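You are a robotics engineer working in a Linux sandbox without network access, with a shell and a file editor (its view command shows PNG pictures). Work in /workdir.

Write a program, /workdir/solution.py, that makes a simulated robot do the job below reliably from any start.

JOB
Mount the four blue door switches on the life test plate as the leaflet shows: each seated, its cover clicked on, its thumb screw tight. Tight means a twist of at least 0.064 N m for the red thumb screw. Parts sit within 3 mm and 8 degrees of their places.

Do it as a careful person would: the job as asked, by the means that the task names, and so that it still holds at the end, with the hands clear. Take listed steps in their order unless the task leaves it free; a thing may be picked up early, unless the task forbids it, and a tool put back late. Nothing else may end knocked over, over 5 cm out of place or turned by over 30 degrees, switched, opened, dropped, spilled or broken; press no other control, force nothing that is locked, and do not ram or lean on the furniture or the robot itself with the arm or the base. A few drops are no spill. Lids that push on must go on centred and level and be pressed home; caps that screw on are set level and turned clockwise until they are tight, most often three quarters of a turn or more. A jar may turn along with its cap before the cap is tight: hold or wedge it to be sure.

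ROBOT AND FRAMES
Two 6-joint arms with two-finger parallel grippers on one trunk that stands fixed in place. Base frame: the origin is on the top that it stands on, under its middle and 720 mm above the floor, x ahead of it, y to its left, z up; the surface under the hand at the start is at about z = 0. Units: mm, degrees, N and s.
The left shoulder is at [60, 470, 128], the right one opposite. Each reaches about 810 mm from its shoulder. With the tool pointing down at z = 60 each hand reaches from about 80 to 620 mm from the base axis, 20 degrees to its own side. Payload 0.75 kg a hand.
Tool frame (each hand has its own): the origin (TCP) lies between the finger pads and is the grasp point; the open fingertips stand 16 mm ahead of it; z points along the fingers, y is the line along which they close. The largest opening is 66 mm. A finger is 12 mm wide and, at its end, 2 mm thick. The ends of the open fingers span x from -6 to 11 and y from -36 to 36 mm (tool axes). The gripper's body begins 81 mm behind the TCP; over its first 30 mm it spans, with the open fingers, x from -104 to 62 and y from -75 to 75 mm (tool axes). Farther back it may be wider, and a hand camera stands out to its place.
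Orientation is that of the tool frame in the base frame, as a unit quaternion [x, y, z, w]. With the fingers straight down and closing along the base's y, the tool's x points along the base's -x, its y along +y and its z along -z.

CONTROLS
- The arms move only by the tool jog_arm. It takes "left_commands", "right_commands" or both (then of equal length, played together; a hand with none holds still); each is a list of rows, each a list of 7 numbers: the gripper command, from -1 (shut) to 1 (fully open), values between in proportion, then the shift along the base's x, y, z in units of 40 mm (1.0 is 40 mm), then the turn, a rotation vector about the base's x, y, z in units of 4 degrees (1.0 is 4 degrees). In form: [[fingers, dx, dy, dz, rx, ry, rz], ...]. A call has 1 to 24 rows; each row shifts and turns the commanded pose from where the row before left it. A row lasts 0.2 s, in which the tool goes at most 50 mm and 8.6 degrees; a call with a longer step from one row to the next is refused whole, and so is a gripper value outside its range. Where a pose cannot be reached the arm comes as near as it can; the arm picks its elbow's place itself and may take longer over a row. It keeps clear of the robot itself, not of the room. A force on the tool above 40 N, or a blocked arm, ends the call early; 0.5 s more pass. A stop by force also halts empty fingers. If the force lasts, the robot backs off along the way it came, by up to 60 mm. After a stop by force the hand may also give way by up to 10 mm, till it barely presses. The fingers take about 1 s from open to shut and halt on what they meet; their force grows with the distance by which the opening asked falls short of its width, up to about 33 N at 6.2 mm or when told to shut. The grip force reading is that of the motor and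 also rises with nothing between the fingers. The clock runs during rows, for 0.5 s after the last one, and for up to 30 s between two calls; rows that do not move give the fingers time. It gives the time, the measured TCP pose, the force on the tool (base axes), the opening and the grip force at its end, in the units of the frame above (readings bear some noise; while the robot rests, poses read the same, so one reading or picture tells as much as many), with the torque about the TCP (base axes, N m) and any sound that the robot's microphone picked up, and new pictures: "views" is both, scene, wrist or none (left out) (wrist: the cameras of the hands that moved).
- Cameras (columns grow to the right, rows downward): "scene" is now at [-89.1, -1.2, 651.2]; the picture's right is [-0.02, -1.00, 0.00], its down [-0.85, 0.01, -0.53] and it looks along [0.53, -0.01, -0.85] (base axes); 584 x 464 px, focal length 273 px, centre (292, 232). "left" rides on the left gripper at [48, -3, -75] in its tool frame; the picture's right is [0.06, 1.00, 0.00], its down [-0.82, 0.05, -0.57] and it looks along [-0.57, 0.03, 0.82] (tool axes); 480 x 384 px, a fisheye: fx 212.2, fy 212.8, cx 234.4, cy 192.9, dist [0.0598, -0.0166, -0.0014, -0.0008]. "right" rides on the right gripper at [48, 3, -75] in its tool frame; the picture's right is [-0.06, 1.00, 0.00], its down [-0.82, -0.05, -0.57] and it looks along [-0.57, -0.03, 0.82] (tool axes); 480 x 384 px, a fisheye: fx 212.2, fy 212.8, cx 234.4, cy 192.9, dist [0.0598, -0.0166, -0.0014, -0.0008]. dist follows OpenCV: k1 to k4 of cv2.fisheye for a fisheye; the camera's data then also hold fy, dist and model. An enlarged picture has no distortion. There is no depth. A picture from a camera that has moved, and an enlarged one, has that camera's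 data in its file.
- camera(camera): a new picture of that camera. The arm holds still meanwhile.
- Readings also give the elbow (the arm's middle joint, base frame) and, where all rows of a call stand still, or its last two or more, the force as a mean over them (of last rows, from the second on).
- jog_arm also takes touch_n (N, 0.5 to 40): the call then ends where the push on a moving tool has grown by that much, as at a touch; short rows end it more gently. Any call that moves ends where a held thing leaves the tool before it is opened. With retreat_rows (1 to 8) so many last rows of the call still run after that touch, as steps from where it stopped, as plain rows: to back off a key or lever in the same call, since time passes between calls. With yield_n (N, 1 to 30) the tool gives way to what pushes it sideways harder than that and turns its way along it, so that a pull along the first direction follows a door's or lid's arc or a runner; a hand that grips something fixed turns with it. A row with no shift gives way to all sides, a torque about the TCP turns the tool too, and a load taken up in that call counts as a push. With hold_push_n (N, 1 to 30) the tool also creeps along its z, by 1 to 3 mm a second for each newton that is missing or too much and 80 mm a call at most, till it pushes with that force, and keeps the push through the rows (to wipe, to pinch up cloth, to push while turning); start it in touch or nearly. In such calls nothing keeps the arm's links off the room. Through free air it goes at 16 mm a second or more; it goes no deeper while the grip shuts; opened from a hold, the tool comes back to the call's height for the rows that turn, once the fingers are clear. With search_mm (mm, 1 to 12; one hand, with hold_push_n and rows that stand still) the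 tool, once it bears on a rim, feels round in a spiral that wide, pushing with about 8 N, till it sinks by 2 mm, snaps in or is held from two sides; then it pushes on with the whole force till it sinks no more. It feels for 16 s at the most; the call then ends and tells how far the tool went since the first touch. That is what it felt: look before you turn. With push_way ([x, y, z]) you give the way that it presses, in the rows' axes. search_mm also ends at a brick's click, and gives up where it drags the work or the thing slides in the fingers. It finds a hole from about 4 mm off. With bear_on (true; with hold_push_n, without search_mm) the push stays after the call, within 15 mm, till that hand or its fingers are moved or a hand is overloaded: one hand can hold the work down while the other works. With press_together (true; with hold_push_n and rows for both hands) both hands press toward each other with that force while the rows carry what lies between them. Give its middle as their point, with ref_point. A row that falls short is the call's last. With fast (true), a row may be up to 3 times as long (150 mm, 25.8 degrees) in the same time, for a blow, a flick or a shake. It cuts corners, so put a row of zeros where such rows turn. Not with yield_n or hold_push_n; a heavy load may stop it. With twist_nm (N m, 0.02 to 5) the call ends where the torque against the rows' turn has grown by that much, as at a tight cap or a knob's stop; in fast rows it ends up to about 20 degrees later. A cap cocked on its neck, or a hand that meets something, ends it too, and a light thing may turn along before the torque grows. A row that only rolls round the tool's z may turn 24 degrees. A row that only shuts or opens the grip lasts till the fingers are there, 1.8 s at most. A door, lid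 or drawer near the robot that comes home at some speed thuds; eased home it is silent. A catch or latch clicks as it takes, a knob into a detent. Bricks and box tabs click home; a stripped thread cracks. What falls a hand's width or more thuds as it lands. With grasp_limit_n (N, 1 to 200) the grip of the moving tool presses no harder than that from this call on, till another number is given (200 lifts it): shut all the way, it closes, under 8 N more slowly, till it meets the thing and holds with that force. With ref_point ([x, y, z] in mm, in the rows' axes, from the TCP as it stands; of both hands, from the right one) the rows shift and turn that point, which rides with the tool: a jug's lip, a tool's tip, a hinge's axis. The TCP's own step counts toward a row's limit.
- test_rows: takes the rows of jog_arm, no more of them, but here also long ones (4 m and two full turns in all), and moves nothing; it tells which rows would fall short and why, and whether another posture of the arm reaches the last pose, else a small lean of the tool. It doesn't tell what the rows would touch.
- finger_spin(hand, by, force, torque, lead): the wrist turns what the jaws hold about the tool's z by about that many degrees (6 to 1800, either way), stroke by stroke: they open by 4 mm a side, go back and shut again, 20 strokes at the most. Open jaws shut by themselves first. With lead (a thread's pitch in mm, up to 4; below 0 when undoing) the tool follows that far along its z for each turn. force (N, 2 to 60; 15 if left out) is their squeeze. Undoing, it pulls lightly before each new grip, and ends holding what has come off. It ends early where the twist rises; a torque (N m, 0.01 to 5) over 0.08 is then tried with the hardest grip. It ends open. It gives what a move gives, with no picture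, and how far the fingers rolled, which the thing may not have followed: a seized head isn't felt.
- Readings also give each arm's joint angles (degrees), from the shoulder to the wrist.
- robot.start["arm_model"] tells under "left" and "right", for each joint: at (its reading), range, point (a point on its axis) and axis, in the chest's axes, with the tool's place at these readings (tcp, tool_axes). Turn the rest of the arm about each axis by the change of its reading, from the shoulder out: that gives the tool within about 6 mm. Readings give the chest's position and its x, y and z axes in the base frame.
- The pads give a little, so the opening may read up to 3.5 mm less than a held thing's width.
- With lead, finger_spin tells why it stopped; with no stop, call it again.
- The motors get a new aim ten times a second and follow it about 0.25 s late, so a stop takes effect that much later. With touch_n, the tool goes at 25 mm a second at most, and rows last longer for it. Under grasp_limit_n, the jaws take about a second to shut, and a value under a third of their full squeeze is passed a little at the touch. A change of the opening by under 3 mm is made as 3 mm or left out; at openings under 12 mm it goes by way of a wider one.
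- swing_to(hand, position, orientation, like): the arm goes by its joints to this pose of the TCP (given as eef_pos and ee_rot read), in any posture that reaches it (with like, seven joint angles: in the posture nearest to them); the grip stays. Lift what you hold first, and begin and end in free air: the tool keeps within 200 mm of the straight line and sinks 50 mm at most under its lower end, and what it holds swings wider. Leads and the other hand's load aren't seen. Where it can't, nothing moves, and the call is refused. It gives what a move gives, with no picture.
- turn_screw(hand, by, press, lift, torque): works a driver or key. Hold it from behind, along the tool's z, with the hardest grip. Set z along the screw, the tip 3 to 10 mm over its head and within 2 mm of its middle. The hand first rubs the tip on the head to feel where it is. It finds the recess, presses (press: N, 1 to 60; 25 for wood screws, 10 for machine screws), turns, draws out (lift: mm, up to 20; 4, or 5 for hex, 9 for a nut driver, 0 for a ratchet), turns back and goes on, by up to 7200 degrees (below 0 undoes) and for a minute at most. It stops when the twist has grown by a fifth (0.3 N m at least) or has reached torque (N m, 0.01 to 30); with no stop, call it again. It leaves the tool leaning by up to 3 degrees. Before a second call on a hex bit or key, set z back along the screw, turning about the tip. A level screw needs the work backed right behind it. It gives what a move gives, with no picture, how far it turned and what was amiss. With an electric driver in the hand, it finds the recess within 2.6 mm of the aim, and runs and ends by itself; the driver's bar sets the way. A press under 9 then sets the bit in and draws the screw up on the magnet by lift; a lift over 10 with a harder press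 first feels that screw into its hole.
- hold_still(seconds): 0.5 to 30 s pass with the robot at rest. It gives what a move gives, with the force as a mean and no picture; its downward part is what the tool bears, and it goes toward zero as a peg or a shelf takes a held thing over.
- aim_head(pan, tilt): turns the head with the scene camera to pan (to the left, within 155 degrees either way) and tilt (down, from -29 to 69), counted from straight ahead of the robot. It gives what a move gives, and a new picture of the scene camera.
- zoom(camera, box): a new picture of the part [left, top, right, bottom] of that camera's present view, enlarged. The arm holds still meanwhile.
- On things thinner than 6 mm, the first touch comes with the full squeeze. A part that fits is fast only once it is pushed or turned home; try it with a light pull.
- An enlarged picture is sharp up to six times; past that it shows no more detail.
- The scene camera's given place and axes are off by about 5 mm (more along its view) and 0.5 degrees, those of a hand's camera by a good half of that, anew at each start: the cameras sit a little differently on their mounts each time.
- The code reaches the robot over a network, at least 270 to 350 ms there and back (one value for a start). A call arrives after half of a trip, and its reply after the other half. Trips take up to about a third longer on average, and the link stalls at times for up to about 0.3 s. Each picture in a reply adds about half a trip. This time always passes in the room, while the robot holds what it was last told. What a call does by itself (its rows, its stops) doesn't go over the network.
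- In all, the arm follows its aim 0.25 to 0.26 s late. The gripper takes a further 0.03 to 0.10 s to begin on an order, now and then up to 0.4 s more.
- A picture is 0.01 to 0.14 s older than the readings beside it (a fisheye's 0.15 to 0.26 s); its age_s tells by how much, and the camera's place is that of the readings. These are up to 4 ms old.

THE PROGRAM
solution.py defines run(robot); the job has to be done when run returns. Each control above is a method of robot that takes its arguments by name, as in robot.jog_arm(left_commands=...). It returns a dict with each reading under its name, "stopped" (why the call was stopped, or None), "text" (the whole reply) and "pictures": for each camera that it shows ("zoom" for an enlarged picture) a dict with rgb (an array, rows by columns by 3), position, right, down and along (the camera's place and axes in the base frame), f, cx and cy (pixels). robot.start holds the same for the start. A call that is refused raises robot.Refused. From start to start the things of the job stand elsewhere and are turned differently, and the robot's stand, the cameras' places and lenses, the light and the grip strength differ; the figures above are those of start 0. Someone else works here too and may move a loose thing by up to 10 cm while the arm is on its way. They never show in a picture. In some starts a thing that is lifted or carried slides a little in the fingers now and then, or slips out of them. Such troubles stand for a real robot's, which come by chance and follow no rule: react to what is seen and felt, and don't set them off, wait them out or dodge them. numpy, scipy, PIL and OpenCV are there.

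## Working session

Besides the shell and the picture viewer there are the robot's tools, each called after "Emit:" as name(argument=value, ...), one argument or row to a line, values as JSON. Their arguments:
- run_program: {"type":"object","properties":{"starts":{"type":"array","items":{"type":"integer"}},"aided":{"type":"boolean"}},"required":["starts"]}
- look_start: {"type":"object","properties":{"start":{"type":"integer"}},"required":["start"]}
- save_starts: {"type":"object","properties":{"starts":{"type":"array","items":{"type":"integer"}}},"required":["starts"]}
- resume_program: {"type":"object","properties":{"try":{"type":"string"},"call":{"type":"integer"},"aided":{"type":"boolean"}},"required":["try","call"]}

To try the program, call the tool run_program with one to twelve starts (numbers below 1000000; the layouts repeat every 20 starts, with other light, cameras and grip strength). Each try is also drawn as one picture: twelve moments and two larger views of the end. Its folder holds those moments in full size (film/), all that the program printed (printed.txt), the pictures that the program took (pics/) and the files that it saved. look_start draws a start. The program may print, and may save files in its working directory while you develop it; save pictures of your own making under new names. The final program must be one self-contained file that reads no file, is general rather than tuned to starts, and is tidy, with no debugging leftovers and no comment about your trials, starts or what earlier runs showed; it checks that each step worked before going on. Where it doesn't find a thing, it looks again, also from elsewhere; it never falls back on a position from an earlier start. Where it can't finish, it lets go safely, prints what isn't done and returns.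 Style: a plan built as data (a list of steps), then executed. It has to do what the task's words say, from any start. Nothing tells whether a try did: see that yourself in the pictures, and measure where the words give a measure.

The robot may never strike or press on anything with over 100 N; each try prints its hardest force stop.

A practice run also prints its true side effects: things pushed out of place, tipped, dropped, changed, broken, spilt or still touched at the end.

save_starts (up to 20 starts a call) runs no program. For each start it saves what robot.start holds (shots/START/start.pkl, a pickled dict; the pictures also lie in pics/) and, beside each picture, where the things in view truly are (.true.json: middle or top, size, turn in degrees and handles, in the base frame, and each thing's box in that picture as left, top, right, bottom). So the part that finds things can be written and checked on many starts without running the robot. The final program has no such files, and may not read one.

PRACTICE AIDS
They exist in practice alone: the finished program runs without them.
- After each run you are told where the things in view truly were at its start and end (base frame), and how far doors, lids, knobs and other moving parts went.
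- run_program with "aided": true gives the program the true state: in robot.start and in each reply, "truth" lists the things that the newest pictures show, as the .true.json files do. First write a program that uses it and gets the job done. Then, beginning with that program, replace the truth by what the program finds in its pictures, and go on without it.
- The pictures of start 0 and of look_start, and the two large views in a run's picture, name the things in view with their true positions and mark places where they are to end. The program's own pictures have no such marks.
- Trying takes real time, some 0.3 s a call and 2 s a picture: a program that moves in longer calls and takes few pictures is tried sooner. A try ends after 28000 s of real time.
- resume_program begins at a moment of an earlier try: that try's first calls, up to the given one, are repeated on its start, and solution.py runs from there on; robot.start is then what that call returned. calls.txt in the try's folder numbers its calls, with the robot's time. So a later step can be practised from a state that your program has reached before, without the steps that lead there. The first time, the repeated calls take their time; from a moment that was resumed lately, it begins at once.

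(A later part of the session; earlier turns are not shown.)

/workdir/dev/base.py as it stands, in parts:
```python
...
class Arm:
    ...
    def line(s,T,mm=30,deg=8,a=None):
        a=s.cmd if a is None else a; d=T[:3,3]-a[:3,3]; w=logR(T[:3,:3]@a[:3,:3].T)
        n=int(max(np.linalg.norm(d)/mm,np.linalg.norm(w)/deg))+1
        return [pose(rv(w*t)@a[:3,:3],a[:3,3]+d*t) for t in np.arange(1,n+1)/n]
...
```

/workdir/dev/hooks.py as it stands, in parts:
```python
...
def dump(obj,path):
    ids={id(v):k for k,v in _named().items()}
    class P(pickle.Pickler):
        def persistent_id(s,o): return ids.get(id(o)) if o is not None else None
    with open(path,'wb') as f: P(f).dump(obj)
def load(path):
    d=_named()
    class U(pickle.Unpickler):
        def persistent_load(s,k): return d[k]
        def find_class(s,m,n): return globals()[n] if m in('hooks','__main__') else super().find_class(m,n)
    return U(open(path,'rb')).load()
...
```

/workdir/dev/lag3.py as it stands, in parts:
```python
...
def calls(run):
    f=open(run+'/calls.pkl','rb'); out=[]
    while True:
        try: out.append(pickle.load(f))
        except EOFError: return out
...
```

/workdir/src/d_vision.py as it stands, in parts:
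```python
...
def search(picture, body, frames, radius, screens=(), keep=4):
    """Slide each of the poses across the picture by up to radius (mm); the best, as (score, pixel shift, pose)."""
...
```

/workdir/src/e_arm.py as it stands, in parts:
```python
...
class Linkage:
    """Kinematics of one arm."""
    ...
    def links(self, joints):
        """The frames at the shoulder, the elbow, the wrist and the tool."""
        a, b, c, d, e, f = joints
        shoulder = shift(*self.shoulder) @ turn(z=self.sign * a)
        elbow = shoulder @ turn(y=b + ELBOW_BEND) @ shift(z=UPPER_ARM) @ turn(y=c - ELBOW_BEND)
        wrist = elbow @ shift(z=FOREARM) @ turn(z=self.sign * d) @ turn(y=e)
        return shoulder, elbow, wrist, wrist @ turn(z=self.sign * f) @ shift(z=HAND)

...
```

```bash
cd /workdir; cat dev/hooks.py dev/spies.py; ls dev; ls runs | tail -20
```

```text
"""development wrapper: logs, overlays, checkpoints around the real program"""
import glob as _g, os, pickle, sys, time, io, traceback
_SRC=os.environ.get('SRC') or globals().get('_SRC','/workdir/src')
for _f in sorted(_g.glob(_SRC+'/[a-y]_*.py')): exec(compile(open(_f).read(),_f,'exec'))
np.set_printoptions(precision=1,suppress=True,linewidth=220,floatmode='fixed')
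LOG=[None]; CUR=dict(robot=None,pic=None,n=0,fit=None,job=None)
def log(*a):
    if LOG[0] is None: LOG[0]=open('dev.txt','w',buffering=1)
    r=CUR['robot']; print('%4d %6.1f'%(r.n if r else 0,r.clock if r else 0),*a,file=LOG[0])
class Logged:
    def __init__(s,robot,n=0): s._r=robot; s.n=n; s.clock=0; s.start=robot.start; s.Refused=robot.Refused; s.f=open('calls.pkl','wb')
    def __getattr__(s,name):
        def call(**kw):
            try: r=getattr(s._r,name)(**kw)
            except s.Refused as e:
                log('REFUSED',name,e); raise
            s.n+=1; s.clock=r.get('clock',s.clock)
            pickle.dump(dict(n=s.n,call=name,kw=kw,r={k:v for k,v in r.items() if k!='pictures'}),s.f); s.f.flush()
            extra=[l for l in r['text'].split('\n') if l and not l.startswith(('left_','right_','chest','head pan','clock','left joints allow','right joints allow'))]
            if name not in('zoom','camera','aim_head') and (extra or r['stopped']): log('    said',name,extra)
            return r
        return call
def tw(T): return np.r_[T[:3,3],rotvec(T)]
def draw(pic,body,frame,screens=(),img=None):
    im=np.ascontiguousarray(pic.rgb[...,::-1]) if img is None else img
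    t=Trace(pic,body,frame,screens)
    if len(t.index)<2: return im
    t.match(frame,1.5*t.tolerance)
    for p,g,o,s,l in zip(t.pixels,t.tangent,t.offset,t.strength,t.body.length[t.index]):
        c=(0,255,0) if abs(o)<t.tolerance and s>.25 else (0,255,255) if s>.25 and abs(o)<2*t.tolerance else (255,0,255)
        h=g*min(l*t.scale*.25,2.5)
        cv2.line(im,tuple(((p-h)*16).astype(int)),tuple(((p+h)*16).astype(int)),c,1,cv2.LINE_AA,4)
    return im
def show(name,pic,items,screens=()):
    im=pic.rgb[...,::-1].copy()
    for b,f in items: im=draw(pic,b,f,[s for s in list(screens)+list(items) if s[1] is not f],img=im)
    cv2.imwrite('o%04d_%s.jpg'%(CUR['robot'].n,name),im,[cv2.IMWRITE_JPEG_QUALITY,88])
# ---- checkpoints
def _named():
    d={n:globals()[n] for n in 'SWITCH COVER SCREW PLATE HOLDER CARRIER LEAFLET POLE ARM_BASE'.split()}
    for k in KINDS:
        d[k.name+'.body']=k.body
        for i,p in enumerate(k.pinches): d['%s.p%d'%(k.name,i)]=p
    d['robot']=CUR['robot']; return d
def dump(obj,path):
    ids={id(v):k for k,v in _named().items()}
    class P(pickle.Pickler):
        def persistent_id(s,o): return ids.get(id(o)) if o is not None else None
    with open(path,'wb') as f: P(f).dump(obj)
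def load(path):
    d=_named()
    class U(pickle.Unpickler):
        def persistent_load(s,k): return d[k]
        def find_class(s,m,n): return globals()[n] if m in('hooks','__main__') else super().find_class(m,n)
    return U(open(path,'rb')).load()
def wrap(owner,name):
    def deco(fn):
        orig=globals()[name] if owner is None else getattr(owner,name)
        new=lambda *a,**k:fn(orig,*a,**k)
        if owner is None: globals()[name]=new
        else: setattr(owner,name,new)
    return deco
def desc(m):
    if not m: return str(m)
    return '%s %s(%d,%d) p%d o%d t%d q%s->%s(%d,%d) t%d c%.1f'%(m.arm.side[0],m.part.kind.name[:2],*m.part.middle[:2],m.pinch is not m.part.kind.pinches[0],m.opening,tilt(m.tool),m.arm.solve(m.tool).round().astype(int),'M' if m.mounts else 'S',*apply(m.goal,m.part.kind.body.middle)[:2],tilt(m.goal@m.grasp),m.cost)
def pdesc(p): return '%s(%d,%d,%d|%d)'%(p.kind.name[:2],*p.middle,angle_between(p.frame[:3,2],UP))
def force(a): return np.array(a.reply[a.side+'_contact_force'])
exec(open('/workdir/dev/spies.py').read())
def dev_run(robot,resume=None,steps=None,then=None):
    robot=CUR['robot']=Logged(robot); first=0
    if resume:
        robot.n,first,job=load(resume)
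    else: job=Job(robot)
    CUR['job']=job
    try:
        if then: return then(job)
        for index,step in list(enumerate(PLAN))[first:steps]:
            dump((robot.n,index,job),'ck%02d.pkl'%index)
            log('=====',index,step.name,'cpu %.0f'%time.process_time())
            if not carry_out(job,step):
                print('Not done:',step.name); log('GAVE UP'); return
        log('DONE cpu %.0f'%time.process_time()); print('done at',robot.clock,'calls',robot.n)
    except BaseException:
        log(traceback.format_exc()); raise
FITS=[]
@wrap(Arm,'look')
def _(o,a,*x,**k):
    CUR['pic']=p=o(a,*x,**k); FITS.clear(); return p
@wrap(None,'fit')
def _(o,pic,body,*x,**k):
    f=o(pic,body,*x,**k); FITS.append((body,f)); return f
def bestq(body): 
    fs=[f for b,f in FITS if b is body]
    return best(fs) if fs else Fit(np.eye(4))
@wrap(None,'attempt')
def _(o,job,name,action,*args):
    def act(job,*args):
        try: action(job,*args)
        except (Trouble,job.robot.Refused) as e:
            log('TROUBLE',name,':',e); raise
    return o(job,name,act,*args)
@wrap(Bench,'pictures')
def _(o,b):
    CUR['scene']=r=o(b); return r
@wrap(Bench,'survey')
def _(o,b):
    t=time.process_time(); o(b)
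    log('survey %.1fs'%(time.process_time()-t),'missing',[b.missing(k) for k in KINDS],' '.join(map(pdesc,b.loose)),'fixtures',len(b.fixtures))
    show('survey',CUR['scene'][1],[t for t in b.things() if t[0] not in(POLE,ARM_BASE,LEAFLET)])
    dump((b,[(p.rgb,p.f,p.centre,p.frame) for p in CUR['scene']]),'sv%04d.pkl'%CUR['robot'].n)
@wrap(Arm,'calibrate')
def _(o,a,seen,known):
    q=FITS[-1][1].quality; show('cal',CUR['pic'],[(PLATE,seen)],[a.fingers]); o(a,seen,known)
    log('  cal q%.2f'%q,'miss',tw(inv(known)@seen),'read',a.read.round().astype(int),'offsets',a.offsets)
@wrap(Arm,'measure_mount')
def _(o,a):
    q=o(a); log('  mount q%.2f'%q,tw(a.mount@inv(a.stated_mount))); return q
@wrap(Job,'choose')
def _(o,j,parts,home):
    t=time.process_time(); m=o(j,parts,home); log('  choose',len(parts),desc(m),'%.1fs'%(time.process_time()-t)); return m
@wrap(Job,'inspect')
def _(o,j,a,part):
    before=part.frame; m0=part.middle
    try: o(j,a,part)
    finally:
        f=bestq(part.kind.body)
        log('  inspect',pdesc(part),'q',' '.join('%.2f'%f.quality for b,f in FITS),'moved',part.middle-m0,rotvec(part.frame@inv(before)),'low %.1f'%part.kind.lowest(part.frame))
        show('inspect',CUR['pic'],[(part.kind.body,part.frame if part.frame is not before else f.frame)],[a.fingers])
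@wrap(Job,'measure_grasp')
def _(o,j,m,pic):
    g=m.grasp; FITS.clear()
    try: o(j,m,pic)
    finally:
        c=apply(inv(g),m.pinch.centre); c2=apply(inv(m.grasp),m.pinch.centre)
        log('  in hand open %.1f'%m.arm.opening,'q',' '.join('%.2f'%f.quality for b,f in FITS),'change',c2-c,rotvec(inv(m.grasp)@g),'centre',c2)
        show('hand',pic,[(m.part.kind.body,m.arm.pose@inv(m.grasp))],[m.arm.fingers])
@wrap(Job,'sight')
def _(o,j,a,station,others=()):
    try: return o(j,a,station,others)
    finally:
        f=bestq(PLATE); at=shift(y=STATIONS[station],z=30)
        log('  sight q%.2f'%f.quality,tw(inv(j.bench.plate@at)@f.frame@at),'q',a.read.round().astype(int))
        show('sight',CUR['pic'],[(PLATE,f.frame)],[a.fingers,*((p.kind.body,p.frame) for p in [*j.bench.mounted.values(),*others])])
@wrap(Job,'check')
def _(o,j,a,station,part):
    try: return o(j,a,station,part)
    finally:
        f=bestq(part.kind.body); home=j.bench.home(part.kind,station)
        log('  check q%.2f'%f.quality,inv(home)[:3,:3]@(part.middle-apply(home,part.kind.body.middle)),rotvec(inv(home)@part.frame) if part.kind is not SCREW else '%.1f'%angle_between(part.frame[:3,2],UP))
        show('check',CUR['pic'],[(part.kind.body,f.frame)],[a.fingers])
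@wrap(Arm,'glide')
def _(o,a,goal,*x,**k):
    try: o(a,goal,*x,**k)
    finally: log('      glide z%.1f'%goal[2,3],'err',apply(a.pose,TIP)-apply(goal,TIP),'F',force(a),'open',a.opening)
@wrap(Arm,'travel')
def _(o,a,postures):
    t=CUR['robot'].clock
    try: o(a,postures)
    finally: log('    travel',a.side,len(postures),'to',a.pose[:3,3],'err',a.pose[:3,3]-a.tool(postures[-1])[:3,3],'%.1fs'%(CUR['robot'].clock-t))
@wrap(Arm,'anchor')
def _(o,a):
    p=a.pose; f=force(a); o(a); log('      anchor',a.side,'moved',tw(a.pose)[:3]-p[:3,3],rotvec(a.pose@inv(p)),'F',f,force(a))
@wrap(Arm,'set_opening')
def _(o,a,w,**k):
    p=a.pose; o(a,w,**k); log('      opening',w,'->',a.opening,'moved',a.pose[:3,3]-p[:3,3],'F',force(a),'grip',a.reply[a.side+'_grasp_force'])
@wrap(Arm,'push_down')
def _(o,a,f,rows,**k):
    p=a.pose; o(a,f,rows,**k); log('    push',f,k,'moved',a.pose[:3,3]-p[:3,3],'snaps',a.snaps)
@wrap(Arm,'roll')
def _(o,a,*x,**k):
    p=a.pose; r=a.rolled
    try: o(a,*x,**k)
    finally: log('    roll %.0f -> %.0f'%(r,a.rolled),'moved',a.pose[:3,3]-p[:3,3],'M',a.reply[a.side+'_moment'][2],'F',force(a),'open',a.opening)
@wrap(Job,'lower')
def _(o,j,m,home):
    h=o(j,m,home); log('  lowered to',tw(inv(home)@m.arm.pose@inv(m.grasp))); return h
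@wrap(Job,'recover')
def _(o,j):
    log('recover'); o(j)
__pycache__
an1.py
an2.py
an3.py
base.py
cal1.pkl
cal1.py
cal2.py
core.py
data.py
dbg1.py
exp.py
exp_cal.py
exp_switch.py
fit1.pkl
fit1.py
fit2.pkl
fit2.py
fit3.pkl
fit3.py
fit4.py
hand1.py
hooks.py
lag1.py
lag2.py
lag3.py
lag4.py
lay.py
leaf1.py
pm.py
seg1.py
sim_plan.py
spies.py
sv1.py
sv2.py
019_start7
020_start0
020_start7
021_start0
022_start0
023_start0
024_start0
025_start0
026_start0
027_start0
028_start0
029_start0
029_start7
030_start0
030_start13
030_start16
030_start7
031_start0
031_start16
032_start16
```

```bash
cd /workdir; cat solution.py; python3 -c "
import pickle,collections,re
d=pickle.load(open('runs/032_start16/probe.pkl','rb'))
print(len(d))
for s,a,t in d[:6]: print(s,a[-1],repr(t[:700]))
c=collections.Counter(re.sub(r'-?\d+\.?\d*','N',t)[:200] for s,a,t in d)
for k,v in c.most_common(8): print(v,repr(k))
"
```

```text
import os, sys
os.environ['OMP_NUM_THREADS']=os.environ['OPENBLAS_NUM_THREADS']='1'
sys.path.insert(0,'/workdir/dev')
from hooks import *
def run(robot):
    robot=CUR["robot"]=Logged(robot); job=Job(robot); job.wake(); rng=np.random.default_rng(int(abs(robot.start['right_eef_pos'][0])*10)); out=[]
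    robot.aim_head(pan=0,tilt=62)
    while len(out)<700:
        arm=job.arms[rng.choice(['left','right'])]; sg=arm.linkage.sign
        p=[rng.uniform(-40,300),rng.uniform(-330,100)*sg,rng.uniform(15,150)]
        az=rng.uniform(0,2*np.pi); t=rng.uniform(0,62)
        T=shift(*p)@turn(t*np.cos(az),t*np.sin(az),0)@turn(z=rng.uniform(0,360))@DOWN
        q=arm.linkage.solve(T)
        if not ((q>JOINT_LOW).all() and (q<JOINT_HIGH+[6,0,0,0,0,0]).all()) or q[0]<55: continue
        q0=q.copy(); q0[0]=30
        aims=[arm.aim+(q0-arm.aim)*k/12 for k in range(1,13)]+[q0+(q-q0)*(1-(1-k/12)**1.6) for k in range(1,13)]
        try: r=robot.test_rows(**{arm.side+'_commands':arm.rows(aims)}); txt=r['text']
        except robot.Refused as e: txt='REFUSED '+str(e)
        out.append((arm.side,np.array(aims),txt))
    pickle.dump(out,open('probe.pkl','wb'))
700
right [58.41626474 22.2157702  89.00274525  3.05880845 99.16688107 90.74954978] 'every row is in reach'
right [63.39948418 42.16545404 73.18219418 66.26487068 69.73453731 43.58846947] 'every row is in reach'
left [ 78.9528284   41.90139144  59.3235979   20.73885775 107.59453832
 -10.3600334 ] "left hand would fall short: row 23, 24 (row 23: the arm would meet the robot's body; short by 11.0 mm and 1.0 degrees; no clear posture reaches the last pose from here; it does with the tool turned by [2.0, 14.0, 6.0] degrees about the base axes)"
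left [  68.81485084   24.56471057   98.03890811    8.25834442   69.55476004
 -150.18521996] 'every row is in reach'
right [  59.80994976   12.88668555   97.90210974   26.41984999   65.94318488
 -135.0068541 ] 'every row is in reach'
right [75.03841424 40.392767   56.98326658  4.88904527 80.54011339 72.81480457] 'every row is in reach'
567 'every row is in reach'
31 "left hand would fall short: row N, N (row N: the arm would meet the robot's body; short by N mm and N degrees; no clear posture reaches the last pose from here; it does with the tool turned by [N, N, "
29 "right hand would fall short: row N, N (row N: the arm would meet the robot's body; short by N mm and N degrees; no clear posture reaches the last pose from here; it does with the tool turned by [N, N,"
18 "left hand would fall short: row N, N, N (row N: the arm would meet the robot's body; short by N mm and N degrees; no clear posture reaches the last pose from here; it does with the tool turned by [N, "
18 "right hand would fall short: row N, N, N (row N: the arm would meet the robot's body; short by N mm and N degrees; no clear posture reaches the last pose from here; it does with the tool turned by [N,"
15 "left hand would fall short: row N (row N: the arm would meet the robot's body; short by N mm and N degrees; no clear posture reaches the last pose from here; it does with the tool turned by [N, N, N] "
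9 "right hand would fall short: row N (row N: the arm would meet the robot's body; short by N mm and N degrees; no clear posture reaches the last pose from here; it does with the tool turned by [N, N, N]"
3 "right hand would fall short: row N, N, N (row N: the arm would meet the robot's body; short by N mm and N degrees; no clear posture reaches the last pose from here)"
```

```bash
cd /workdir; ls runs/030_start16 | head -5; ls runs/030_start16/film | head; grep -n "TROUBLE\|said" runs/030_start16/dev.txt | cut -c1-260 | head -40
```

```text
calls.pkl
calls.txt
ck00.pkl
ck01.pkl
ck02.pkl
00_0s.png
01_36s.png
02_82s.png
03_134s.png
04_188s.png
05_269s.png
06_321s.png
07_430s.png
08_599s.png
09_723s.png
156: 150  290.8 TROUBLE seat the switch at FL : the switch does not show in the fingers
234: 239  458.8     said jog_arm ['heard: click']
243: 246  470.4     said jog_arm ['heard: click']
256: 257  488.7     said jog_arm ['heard: snap']
287: 284  539.9     said jog_arm ['heard: click']
292: 288  555.3     said jog_arm ['the left tool went since the first touch: [-0.4, 3.8, -4.0]', 'heard: snap', 'stopped in row 3 (left hand): it sank and bears again, or is held from two sides; the commanded pose is now the measured one']
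335: 325  619.3     said jog_arm ['heard: click']
338: 327  623.6     said jog_arm ['heard: snap']
386: 369  709.8     said jog_arm ['heard: snap']
397: 383  737.2     said jog_arm ["right hand out of reach, approached as far as the arm can: row 18 (row 18: the arm would meet the robot's body; short by 7.0 mm and 1.0 degrees)"]
400: 384  738.2 TROUBLE put in the screw at RR : the right arm was held up (out of reach)
402: 387  741.7     said jog_arm ["right hand out of reach, approached as far as the arm can: row 2 (row 2: the arm would meet the robot's body; short by 8.0 mm and 0.0 degrees)"]
405: 388  742.7 TROUBLE free the hands : the right arm was held up (out of reach)
407: 391  746.1     said jog_arm ["right hand out of reach, approached as far as the arm can: row 2 (row 2: the arm would meet the robot's body; short by 9.0 mm and 0.0 degrees)"]
410: 392  747.2 TROUBLE free the hands : the right arm was held up (out of reach)
412: 395  750.6     said jog_arm ["right hand out of reach, approached as far as the arm can: row 2 (row 2: the arm would meet the robot's body; short by 9.0 mm and 0.0 degrees)"]
415: 396  751.6 TROUBLE free the hands : the right arm was held up (out of reach)
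416: 397  753.4     said jog_arm ["right hand out of reach, approached as far as the arm can: row 3 (row 3: the arm would meet the robot's body; short by 5.0 mm and 1.0 degrees)"]
419: 398  754.4 TROUBLE put in the screw at RR : the right arm was held up (out of reach)
421: 401  757.8     said jog_arm ["right hand out of reach, approached as far as the arm can: row 2 (row 2: the arm would meet the robot's body; short by 6.0 mm and 0.0 degrees)"]
424: 402  758.9 TROUBLE free the hands : the right arm was held up (out of reach)
429: 413  783.8     said jog_arm ["right hand out of reach, approached as far as the arm can: row 18 (row 18: the arm would meet the robot's body; short by 8.0 mm and 1.0 degrees)"]
432: 414  784.9 TROUBLE put in the screw at RR : the right arm was held up (out of reach)
434: 417  788.4     said jog_arm ["right hand out of reach, approached as far as the arm can: row 2 (row 2: the arm would meet the robot's body; short by 9.0 mm and 0.0 degrees)"]
437: 418  789.5 TROUBLE free the hands : the right arm was held up (out of reach)
439: 421  792.9     said jog_arm ["right hand out of reach, approached as far as the arm can: row 2 (row 2: the arm would meet the robot's body; short by 8.0 mm and 0.0 degrees)"]
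442: 422  794.0 TROUBLE free the hands : the right arm was held up (out of reach)
444: 425  797.4     said jog_arm ["right hand out of reach, approached as far as the arm can: row 2 (row 2: the arm would meet the robot's body; short by 8.0 mm and 0.0 degrees)"]
447: 426  798.4 TROUBLE free the hands : the right arm was held up (out of reach)
448: 427  800.7     said jog_arm ["right hand out of reach, approached as far as the arm can: row 6 (row 6: the arm would meet the robot's body; short by 16.0 mm and 3.0 degrees)"]
451: 428  801.8 TROUBLE put in the screw at RR : the right arm was held up (out of reach)
456: 439  823.9     said jog_arm ["right hand out of reach, approached as far as the arm can: row 18 (row 18: the arm would meet the robot's body; short by 7.0 mm and 1.0 degrees)"]
459: 440  825.0 TROUBLE put in the screw at RR : the right arm was held up (out of reach)
461: 443  828.4     said jog_arm ["right hand out of reach, approached as far as the arm can: row 2 (row 2: the arm would meet the robot's body; short by 9.0 mm and 0.0 degrees)"]
464: 444  829.5 TROUBLE free the hands : the right arm was held up (out of reach)
466: 447  832.8     said jog_arm ["right hand out of reach, approached as far as the arm can: row 2 (row 2: the arm would meet the robot's body; short by 8.0 mm and 0.0 degrees)"]
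469: 448  833.9 TROUBLE free the hands : the right arm was held up (out of reach)
471: 451  837.4     said jog_arm ["right hand out of reach, approached as far as the arm can: row 2 (row 2: the arm would meet the robot's body; short by 9.0 mm and 0.0 degrees)"]
474: 452  838.4 TROUBLE free the hands : the right arm was held up (out of reach)
475: 453  840.9     said jog_arm ["right hand out of reach, approached as far as the arm can: row 7 (row 7: the arm would meet the robot's body; short by 17.0 mm and 4.0 degrees)"]
```

```bash
cd /workdir; cat > dev/body1.py <<'EOF'
import sys,re,pickle
sys.path.insert(0,'/workdir/dev')
from hooks import *
import matplotlib; matplotlib.use('Agg'); import matplotlib.pyplot as plt
d=pickle.load(open('/workdir/runs/032_start16/probe.pkl','rb'))
L={s:Linkage(s) for s in('left','right')}
ok=[];bad=[]
for s,a,t in d:
    first=24
    if 'short' in t:
        m=re.search(r'\(row (\d+): (.*?);',t); first=int(m.group(1))-1
        if 'body' not in m.group(2): continue
        if first>=12: bad.append((s,a[first],float(re.search(r'short by ([\d.]+)',t).group(1))))
    if first>12: ok.append((s,a[first-1],0))
def W(items):
    o=[]
    for s,q,_ in items:
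        sh,el,wr,to=L[s].links(q); m=np.array([1,-L[s].sign,1])
        o.append(np.r_[wr[:3,3]*m,to[:3,3]*m,el[:3,3]*m])
    return np.array(o)
A,B=W(ok),W(bad)
print(len(A),len(B))
fig,ax=plt.subplots(2,3,figsize=(16,10))
for r,(o,n) in enumerate(((0,'wrist'),(3,'tcp'))):
  for c,(i,j) in enumerate(((0,1),(0,2),(1,2))):
    ax[r,c].plot(A[:,o+i],A[:,o+j],'g.',ms=4); ax[r,c].plot(B[:,o+i],B[:,o+j],'rx',ms=4); ax[r,c].set_title(n+' '+'xyz'[i]+'xyz'[j]); ax[r,c].set_aspect(1); ax[r,c].grid()
plt.tight_layout(); plt.savefig('/workdir/pics/body1.png',dpi=80)
pickle.dump((ok,bad),open('/workdir/dev/body.pkl','wb'))
EOF
python3 dev/body1.py
```

```text
Traceback (most recent call last):
  File "/workdir/dev/body1.py", line 4, in <module>
    import matplotlib; matplotlib.use('Agg'); import matplotlib.pyplot as plt
    ^^^^^^^^^^^^^^^^^
ModuleNotFoundError: No module named 'matplotlib'
```

```bash
cd /workdir; cat > dev/plot.py <<'EOF'
import numpy as np, cv2
def scatter(sets,title='',size=480,equal=True):
    allp=np.vstack([p for p,_ in sets if len(p)]); lo,hi=allp.min(0),allp.max(0); span=(hi-lo)*1.1+1e-6
    if equal: span[:]=span.max()
    mid=(lo+hi)/2; im=np.full((size,size,3),255,np.uint8)
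    f=lambda p:((p-mid)/span*[1,-1]*size+size/2).astype(int)
    for ax in(0,1):
        step=10**np.floor(np.log10(span[ax]/3)); step*=5 if span[ax]/step>15 else 2 if span[ax]/step>8 else 1
        for v in np.arange(np.ceil((mid[ax]-span[ax]/2)/step),(mid[ax]+span[ax]/2)/step)*step:
            p=mid.copy(); p[ax]=v; u=int(f(p)[ax])
            cv2.line(im,*(((u,0),(u,size)) if ax==0 else((0,u),(size,u))),(220,220,220))
            cv2.putText(im,'%g'%v,(u,size-4) if ax==0 else(2,u),0,.35,(0,0,0))
    for p,c in sets:
        for q in f(np.array(p)) if len(p) else (): cv2.circle(im,tuple(map(int,q)),2,c,-1)
    cv2.putText(im,title,(40,14),0,.5,(0,0,0)); return im
EOF
python3 - <<'EOF'
import re
s=open('/workdir/dev/body1.py').read()
s=s.replace("import matplotlib; matplotlib.use('Agg'); import matplotlib.pyplot as plt","from plot import scatter")
s=s[:s.index('fig,ax')]+'''
im=np.vstack([np.hstack([scatter([(A[:,[o+i,o+j]],(0,160,0)),(B[:,[o+i,o+j]],(0,0,255))],n+' '+'xyz'[i]+'xyz'[j]) for i,j in((0,1),(0,2),(1,2))]) for o,n in((0,'wrist'),(3,'tcp'))])
cv2.imwrite('/workdir/pics/body1.png',im)
pickle.dump((ok,bad),open('/workdir/dev/body.pkl','wb'))
'''
open('/workdir/dev/body1.py','w').write(s)
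EOF
python3 dev/body1.py
```

```text
696 129
```

View /workdir/pics/body1.png

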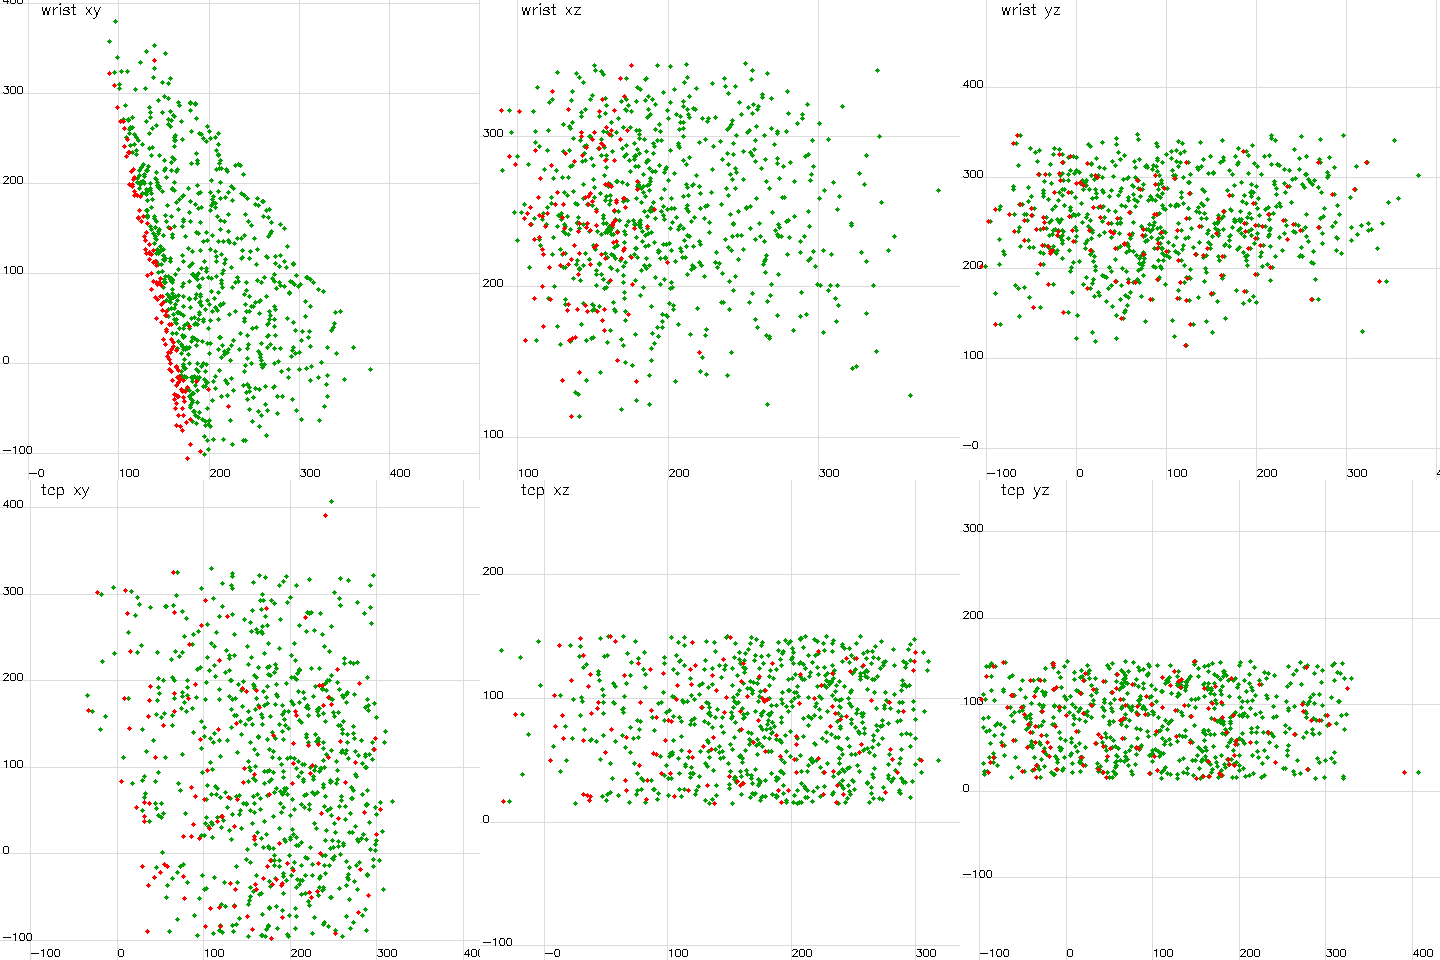

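```bash
cd /workdir; cat > dev/body2.py <<'EOF'
import sys,re,pickle
sys.path.insert(0,'/workdir/dev')
import numpy as np,cv2
from plot import scatter
ok,bad=pickle.load(open('/workdir/dev/body.pkl','rb'))
A=np.array([q for s,q,_ in ok if q[0]>70]); B=np.array([q for s,q,_ in bad if q[0]>70])
im=np.hstack([scatter([(A[:,[0,j]],(0,160,0)),(B[:,[0,j]],(0,0,255))],'q1 q%d'%(j+1),equal=False) for j in(1,2,3)])
cv2.imwrite('/workdir/pics/body1.png',im)
np.set_printoptions(precision=1,suppress=True)
for s,q,m in sorted(bad,key=lambda b:b[1][0])[:12]: print(s,q,m)
EOF
python3 dev/body2.py; sed -n 392,404p runs/030_start16/dev.txt | cut -c1-250; python3 - <<'EOF'
import pickle,sys
sys.path.insert(0,'/workdir/dev')
f=open('/workdir/runs/030_start16/calls.pkl','rb')
while 1:
    try: c=pickle.load(f)
    except EOFError: break
    if 382<=c['n']<=390 and 'right_joint angles' in c['r']: print(c['n'],c['call'],c['r']['right_joint angles'],c['r']['right_eef_pos'])
EOF
```

```text
left [ 59.2 -13.7 159.6 -52.9  46.1  40.4] 15.0
left [ 72.7  49.5  64.3  52.1  98.1 -73. ] 11.0
right [ 73.   15.9 123.8  84.9  50.5 -97.6] 6.0
right [74.4 39.4 71.2 48.9 88.9 70.5] 11.0
left [74.6 24.4 93.  47.5 87.2 65. ] 11.0
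left [ 75.6  35.3  73.7  48.9  83.6 -98. ] 4.0
left [ 76.9  37.6  73.8  29.6  77.8 100.9] 10.0
left [77.  56.1 32.7 -1.6 97.9 33.3] 4.0
right [ 77.1  28.5  97.9 -33.5  23.8  -3.7] 4.0
left [  77.1   14.6  108.4  -44.8   27.9 -106.4] 4.0
left [ 77.2   6.7 106.7  -0.8  63.2  48. ] 3.0
left [ 77.2  30.2  65.7   4.4  78.6 158.4] 4.0
 373  714.5   check q0.88 [ 0.9 -0.4  0.5] [0.7 0.6 0.2]
 373  714.5 ===== 12 put in the screw at RR cpu 83
 375  723.0     travel left 2 to [248.9 468.9 217.2] err [-2.2  1.7 -0.6] 8.5s
 382  723.0 survey 2.3s missing [0, 0, 0] sc(87,312,7|90) sc(279,232,7|90) sc(240,-92,8|89) sc(319,135,9|89) fixtures 9
 382  723.0   choose 4 r sc(240,-92) p0 o37 t29 q[ 75  11 125 -44  25  78]->M(276,19) t59 c11.2 2.9s
 383  737.2     said jog_arm ["right hand out of reach, approached as far as the arm can: row 18 (row 18: the arm would meet the robot's body; short by 7.0 mm and 1.0 degrees)"]
 384  738.2       anchor right moved [ 0.5 -1.2 -0.7] [-0.2 -0.1 -0.1] F [ 0.3 -0.3  0.4] [ 0.2 -1.1 -1.2]
 384  738.2     travel right 1 to [ 216.8 -119.1   58.8] err [ 6.0 -4.2  0.1] 15.2s
 384  738.2 TROUBLE put in the screw at RR : the right arm was held up (out of reach)
 384  738.2 recover
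 387  741.7     said jog_arm ["right hand out of reach, approached as far as the arm can: row 2 (row 2: the arm would meet the robot's body; short by 8.0 mm and 0.0 degrees)"]
 388  742.7       anchor right moved [ 0.8 -0.5  0.2] [-0.1 -0.1 -0.0] F [-0.1  0.8 -1.1] [ 0.2  0.5 -0.2]
 388  742.7       glide z98.4 err [ 18.7  11.3 -39.1] F [ 0.2  0.5 -0.2] open 36.9
383 jog_arm [76.6, 3.0, 0.0, 126.3, -36.2, 31.6, 70.5] [209.4, -109.4, 61.5]
384 swing_to [76.6, 3.0, 0.0, 126.4, -36.3, 31.9, 70.6] [209.9, -110.6, 60.8]
385 jog_arm [76.6, 3.0, 0.0, 126.3, -36.3, 32.1, 70.6] [210.1, -111.1, 60.8]
386 jog_arm [76.6, 3.0, 0.0, 126.3, -36.3, 32.0, 70.6] [209.9, -110.7, 61.0]
387 jog_arm [76.6, 3.0, 0.0, 126.3, -36.1, 32.1, 70.3] [209.8, -111.3, 61.0]
388 swing_to [76.6, 3.0, 0.0, 126.3, -36.4, 32.4, 70.5] [210.6, -111.8, 61.2]
389 jog_arm [76.6, 3.0, 0.0, 126.3, -36.4, 32.4, 70.5] [210.7, -112.0, 61.2]
390 jog_arm [76.6, 2.9, 0.0, 126.3, -36.4, 32.4, 70.5] [210.7, -111.9, 61.3]
```

View /workdir/pics/body1.png

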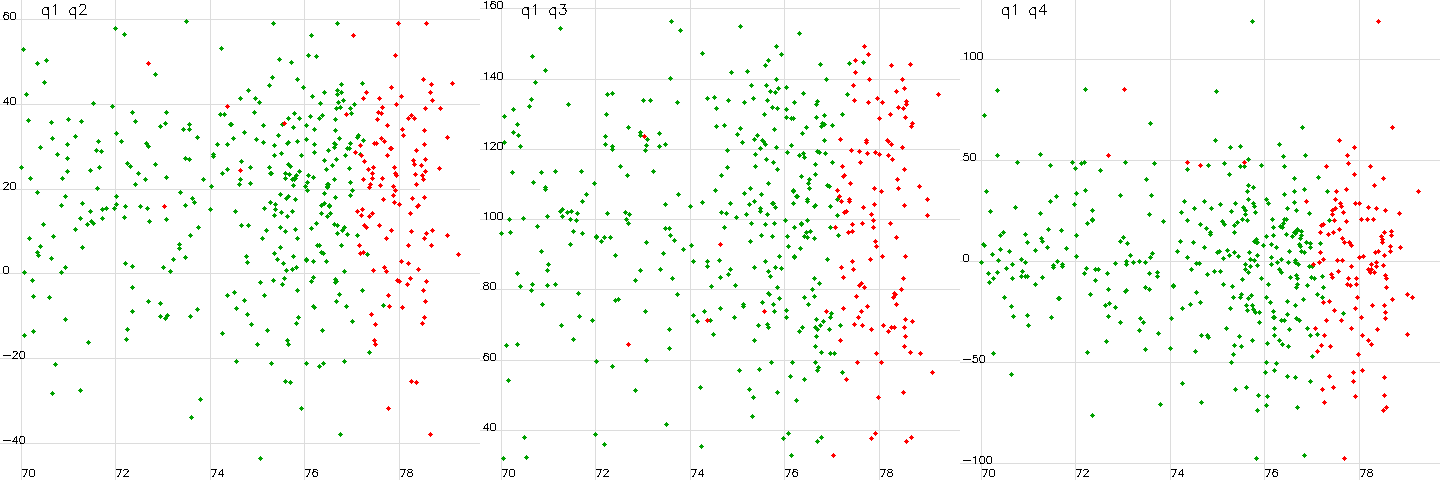

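```bash
cd /workdir; for s in 0 7 13 16; do echo "--- $s"; awk '/=====/{n=$0} /check q|lowered|push |heard/{print}  /===== (4|8|12) /{print}' runs/030_start$s/dev.txt | cut -c13-150 | head -48 | sed 's/  */ /g' | awk '/===== 12/{exit} {print}'; done
```

```text
--- 0
===== 4 seat the switch at RR cpu 27
 lowered to [ 0.4 -0.1 0.7 -0.4 -0.3 0.1]
 check q0.70 [ 0.7 0.4 -0.4] [ 0.4 -0.3 -0.1]
 lowered to [-0.1 -0.1 -0.8 -0.2 -0.1 -0.0]
 check q0.72 [ 0.5 0.2 -0.6] [-0.9 1.0 0.4]
 lowered to [-0.1 -0.8 -0.3 -0.7 -0.2 0.1]
 check q0.74 [ 0.6 -0.0 -0.4] [ 0.3 0.6 -0.4]
 lowered to [ 0.7 0.3 -0.1 -0.3 -0.5 0.0]
 check q0.75 [ 0.3 0.5 -0.4] [ 0.5 -0.0 0.5]
===== 8 click on the cover at RR cpu 48
 said jog_arm ['heard: click']
 lowered to [-0.2 -1.6 3.8 0.0 -0.0 0.0]
 said jog_arm ['heard: snap']
 push 30 {} moved [ 1.8 1.9 -4.4] snaps 2
 check q0.81 [0.8 0.5 0.2] [-0.4 0.8 0.5]
 lowered to [-0.3 -1.7 1.6 -0.3 0.0 -0.0]
 said jog_arm ['heard: snap']
 push 30 {} moved [ 0.5 1.5 -2.9] snaps 3
 check q0.84 [1.1 0.2 1.1] [-0.4 -0.1 0.2]
 said jog_arm ['heard: click']
 lowered to [ 0.5 0.3 5.8 -0.2 -0.0 -0.1]
 said jog_arm ['heard: snap']
 push 30 {} moved [-0.1 -0.5 -5.3] snaps 2
 check q0.82 [0.7 0.0 1.1] [ 0.0 2.0 -0.1]
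 said jog_arm ['heard: click']
 lowered to [ 0.0 -0.4 4.1 -0.2 -0.3 -0.3]
 said jog_arm ['heard: snap']
 push 30 {} moved [ 2.2 -0.7 -6.7] snaps 4
 check q0.78 [ 1.2 -0.4 1.4] [ 0.3 0.0 -0.8]
--- 7
===== 4 seat the switch at RR cpu 29
 lowered to [ 0.8 -1.0 0.2 -0.5 -0.3 0.0]
 check q0.74 [ 1.0 -0.3 -0.5] [ 0.1 -0.3 -0.6]
 lowered to [ 1.1 -0.0 -0.6 -0.5 -0.7 -0.2]
 check q0.72 [ 0.8 -0.3 -0.3] [ 0.1 -0.2 0.1]
 lowered to [ 0.3 0.6 -0.3 -0.2 -0.2 0.1]
 check q0.75 [ 0.5 0.4 -0.3] [ 0.3 -0.2 0.6]
 lowered to [ 0.8 0.2 -0.6 -0.4 -0.6 0.3]
 check q0.75 [ 0.9 0.2 -0.7] [ 0.5 -0.0 0.2]
===== 8 click on the cover at RR cpu 48
 lowered to [-0.1 0.4 3.8 0.0 -0.2 -0.1]
 said jog_arm ['heard: snap']
 push 30 {} moved [ 0.4 0.1 -4.0] snaps 1
 check q0.81 [ 0.6 -0.2 1.7] [-0.3 -1.0 -0.9]
 lowered to [ 0.5 -0.0 2.0 -0.3 -0.2 0.0]
 said jog_arm ['heard: snap']
 push 30 {} moved [-0.4 0.7 -2.1] snaps 2
 check q0.82 [ 0.4 -0.4 1.7] [ 0.0 -1.2 -0.2]
 lowered to [-0.5 0.9 2.3 0.0 0.1 0.2]
 said jog_arm ['heard: snap']
 push 30 {} moved [ 0.6 -0.5 -1.6] snaps 3
 check q0.81 [ 0.4 -0.2 2.0] [ 0.0 -1.5 -0.6]
 said jog_arm ['heard: click']
 lowered to [-0.5 -0.1 2.0 -0.1 -0.0 -0.1]
 said jog_arm ['heard: snap']
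 push 30 {} moved [ 2.0 -0.3 -3.0] snaps 5
 check q0.81 [ 0.9 -0.5 0.4] [ 0.0 0.7 -0.3]
--- 13
===== 4 seat the switch at RR cpu 27
 lowered to [ 1.1 -0.0 3.0 -0.1 -0.1 0.2]
 lowered to [ 0.7 -0.2 0.3 -0.6 -0.3 0.2]
 check q0.68 [ 0.5 0.3 -0.2] [-0.2 0.1 0.1]
 lowered to [ 0.9 0.5 -0.3 0.2 -0.1 0.1]
 check q0.67 [ 0.9 0.3 -0.3] [ 0.2 -0.1 0.4]
 lowered to [ 0.6 0.1 0.0 0.1 -0.0 0.1]
 check q0.67 [ 0.8 -0.3 -0.3] [ 0.2 -0.2 -0.0]
 lowered to [ 0.2 0.3 0.1 -0.2 -0.3 -0.1]
 check q0.67 [ 0.6 0.3 -0.4] [0.1 0.1 0.3]
===== 8 click on the cover at RR cpu 51
 said jog_arm ['heard: click']
 lowered to [-0.5 -0.1 4.7 0.3 -0.1 0.1]
 said jog_arm ['heard: snap']
 push 30 {} moved [ 2.1 0.4 -6.9] snaps 2
 check q0.77 [0.6 0.3 0.5] [-0.4 1.1 0.6]
 said jog_arm ['heard: click']
 lowered to [-0.5 0.1 6.6 0.3 0.0 0.1]
 said jog_arm ['heard: click']
 lowered to [-0.1 0.9 7.3 0.3 0.0 -0.1]
 said jog_arm ['heard: click']
 lowered to [ 0.1 0.5 6.3 0.4 -0.1 -0.1]
 said jog_arm ['heard: click']
 lowered to [-0.9 -0.8 5.6 -0.2 0.2 0.0]
 push 30 {} moved [ 1.2 1.6 -3.3] snaps 6
 said jog_arm ['the right tool went since the first touch: [0.7, -3.2, -5.0]', 'heard: snap', 'stopped in row 3 (right hand): it sank a
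 push 22 {'search_mm': 3} moved [ 0.9 -2.2 -3.4] snaps 7
 check q0.77 [ 0.1 -0.4 0.4] [-0.4 0.9 -0.1]
 lowered to [-0.4 -0.7 2.4 -0.2 0.1 -0.1]
 said jog_arm ['heard: snap']
 push 30 {} moved [ 1.7 0.7 -4.2] snaps 8
 check q0.83 [1.0 0.3 0.8] [-0.3 0.1 0.8]
 lowered to [-0.3 0.7 2.0 0.5 0.3 0.0]
 said jog_arm ['heard: snap']
 push 30 {} moved [ 1.0 -1.2 -3.6] snaps 1
 check q0.78 [ 0.7 -0.2 0.6] [-0.3 0.9 -0.7]
--- 16
===== 4 seat the switch at RR cpu 26
 lowered to [ 0.8 0.7 0.4 -0.2 -0.7 0.1]
 check q0.69 [0.3 0.3 0.5] [-0.4 1.1 0.2]
 lowered to [ 0.8 -0.2 0.6 -0.4 -0.4 0.3]
 check q0.71 [ 0.5 0.3 -0.2] [ 0.3 -0.6 -0.1]
 lowered to [ 0.9 -0.2 -0.0 -0.3 -0.5 0.1]
 check q0.69 [0.3 0.2 0.4] [ 0.0 -0.4 -0.2]
 lowered to [-0.2 -1.2 7.2 -0.4 -0.8 0.1]
 lowered to [ 1.0 -3.6 3.7 -0.9 -0.9 0.3]
 lowered to [ 0.9 0.2 -0.3 0.0 -0.4 -0.0]
 check q0.70 [ 0.6 0.2 -0.2] [ 0.4 0.1 -0.3]
===== 8 click on the cover at RR cpu 57
 said jog_arm ['heard: click']
 lowered to [-0.0 0.4 7.1 0.1 -0.1 0.2]
 said jog_arm ['heard: click']
 lowered to [ 0.3 0.7 6.1 0.6 -0.3 0.1]
 lowered to [-0.2 -1.1 1.9 0.1 0.1 -0.1]
 said jog_arm ['heard: snap']
 push 30 {} moved [ 1.0 -0.0 -1.4] snaps 3
 check q0.86 [0.6 0.5 0.9] [-0.7 -0.1 0.2]
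 said jog_arm ['heard: click']
 lowered to [ 0.3 -1.1 4.7 -0.9 -0.4 0.3]
 push 30 {} moved [ 0.9 -1.7 -1.8] snaps 1
 said jog_arm ['the left tool went since the first touch: [-0.4, 3.8, -4.0]', 'heard: snap', 'stopped in row 3 (left hand): it sank and
 push 22 {'search_mm': 3} moved [-0.6 4.0 -3.6] snaps 2
 check q0.80 [0.5 0.3 0.3] [0.4 0.6 0.2]
 said jog_arm ['heard: click']
 lowered to [-0.1 0.5 2.4 -0.1 -0.0 0.2]
 said jog_arm ['heard: snap']
 push 30 {} moved [ 1.4 -1.0 -2.9] snaps 4
 check q0.85 [ 1.0 -0.6 0.5] [ 0.3 1.4 -0.2]
 lowered to [ 0.4 -0.1 1.7 -0.2 -0.2 -0.4]
 said jog_arm ['heard: snap']
 push 30 {} moved [ 1.6 0.1 -3.9] snaps 5
 check q0.88 [ 0.9 -0.4 0.5] [0.7 0.6 0.2]
```

```bash
cd /workdir; sed -n '222,262p' runs/030_start16/dev.txt | cut -c13-170 | sed 's/  */ /g'; grep -l "" runs/030_start*/dev.txt | while read f; do grep -n "inspect co" $f | cut -c1-60 | awk -F'|' '{split($2,a,")"); if (a[1]>120) print FILENAME, $0}' FILENAME=$f; done
```

```text
 in hand open 21.9 q 0.80 0.80 change [-0.4 0.6 -1.0] [ 0.1 -0.2 0.0] centre [ 2.1 0.6 11.6]
 travel right 3 to [253.9 19.0 81.9] err [-0.8 -0.9 0.3] 9.8s
 sight q0.62 [ 0.1 0.9 -0.5 0.2 0.1 -0.0] q [ 71 37 63 -5 77 -105]
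 in hand open 21.6 q 0.79 0.81 change [ 0.1 0.1 -0.2] [-0.1 0.3 -0.1] centre [ 2.1 0.7 11.3]
 glide z73.9 err [-0.1 -0.3 2.0] F [0.8 0.4 0.5] open 21.6
 glide z73.9 err [-0.2 -0.4 1.9] F [-0.6 -1.7 -0.3] open 21.6
 glide z73.9 err [-0.1 -0.1 2.1] F [-1.3 -4.2 -1.2] open 21.6
 glide z73.9 err [0.0 0.1 2.1] F [-1.0 -2.5 0.0] open 21.6
 glide z73.9 err [0.3 1.0 2.1] F [-0.1 0.0 0.1] open 21.6
 glide z73.9 err [0.3 1.0 2.0] F [ 0.1 -0.1 0.6] open 21.6
 glide z64.9 err [-0.5 -0.8 1.1] F [ 0.3 -0.3 1.2] open 21.6
 glide z58.9 err [-0.1 0.4 2.3] F [-0.7 -3.7 1.6] open 21.6
 said jog_arm ['heard: click']
 glide z53.9 err [-0.4 0.6 4.0] F [-1.2 -2.7 6.2] open 21.6
 lowered to [-0.0 0.4 7.1 0.1 -0.1 0.2]
 glide z88.0 err [-0.1 -0.6 0.7] F [ 0.8 0.2 -1.5] open 21.6
 sight q0.64 [ 0.0 0.3 -0.5 0.2 0.1 -0.0] q [ 71 36 63 -5 77 -105]
 in hand open 21.6 q 0.77 0.78 change [ 0.1 0.0 -0.1] [-0.0 0.2 -0.0] centre [ 2.2 0.7 11.2]
 glide z73.8 err [-0.2 0.0 0.0] F [0.6 0.6 1.2] open 21.6
 glide z64.8 err [-0.3 0.3 1.1] F [0.1 0.6 1.1] open 21.6
 glide z58.8 err [-0.6 -0.7 1.5] F [0.3 0.3 3.7] open 21.6
 said jog_arm ['heard: click']
 glide z53.8 err [0.3 0.7 5.6] F [-1.9 -1.0 3.8] open 21.6
 lowered to [ 0.3 0.7 6.1 0.6 -0.3 0.1]
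 glide z87.0 err [0.8 0.2 0.9] F [ 0.2 -0.3 -1.1] open 21.6
 sight q0.62 [ 0.2 0.6 -0.3 0.3 0.2 -0.0] q [ 71 36 63 -5 76 -105]
 in hand open 21.6 q 0.76 0.77 change [ 0.1 -0.0 -0.1] [-0.0 0.2 0.0] centre [ 2.3 0.7 11.1]
 glide z73.9 err [-0.6 -0.9 0.9] F [0.6 0.0 0.9] open 21.6
 glide z73.9 err [-0.0 0.3 2.7] F [-0.2 -3.3 0.2] open 21.6
 glide z73.9 err [ 0.3 -0.4 1.4] F [-0.9 -1.6 0.6] open 21.6
 glide z64.9 err [-0.0 -0.9 -0.0] F [-0.7 0.4 0.9] open 21.6
 glide z58.9 err [0.3 0.2 2.6] F [-1.3 -4.6 2.6] open 21.6
 glide z53.9 err [-0.1 -0.7 0.9] F [0.4 0.3 3.1] open 21.6
 lowered to [-0.2 -1.1 1.9 0.1 0.1 -0.1]
 said jog_arm ['heard: snap']
 anchor right moved [-0.3 -0.7 1.1] [-0.1 0.0 -0.0] F [ -8.1 -16.8 31.2] [-0.2 -2.2 -0.2]
 push 30 {} moved [ 1.0 -0.0 -1.4] snaps 3
 opening 33.9 -> 33.9 moved [-0.0 0.9 -0.0] F [0.1 0.1 0.1] grip 0.1
 glide z98.1 err [-0.9 1.0 1.1] F [ 0.4 -0.1 -0.6] open 33.9
 sight q0.69 [ 0.5 0.4 0.5 0.5 0.7 -0.0] q [ 71 33 66 -4 75 -105]
 check q0.86 [0.6 0.5 0.9] [-0.7 -0.1 0.2]
```

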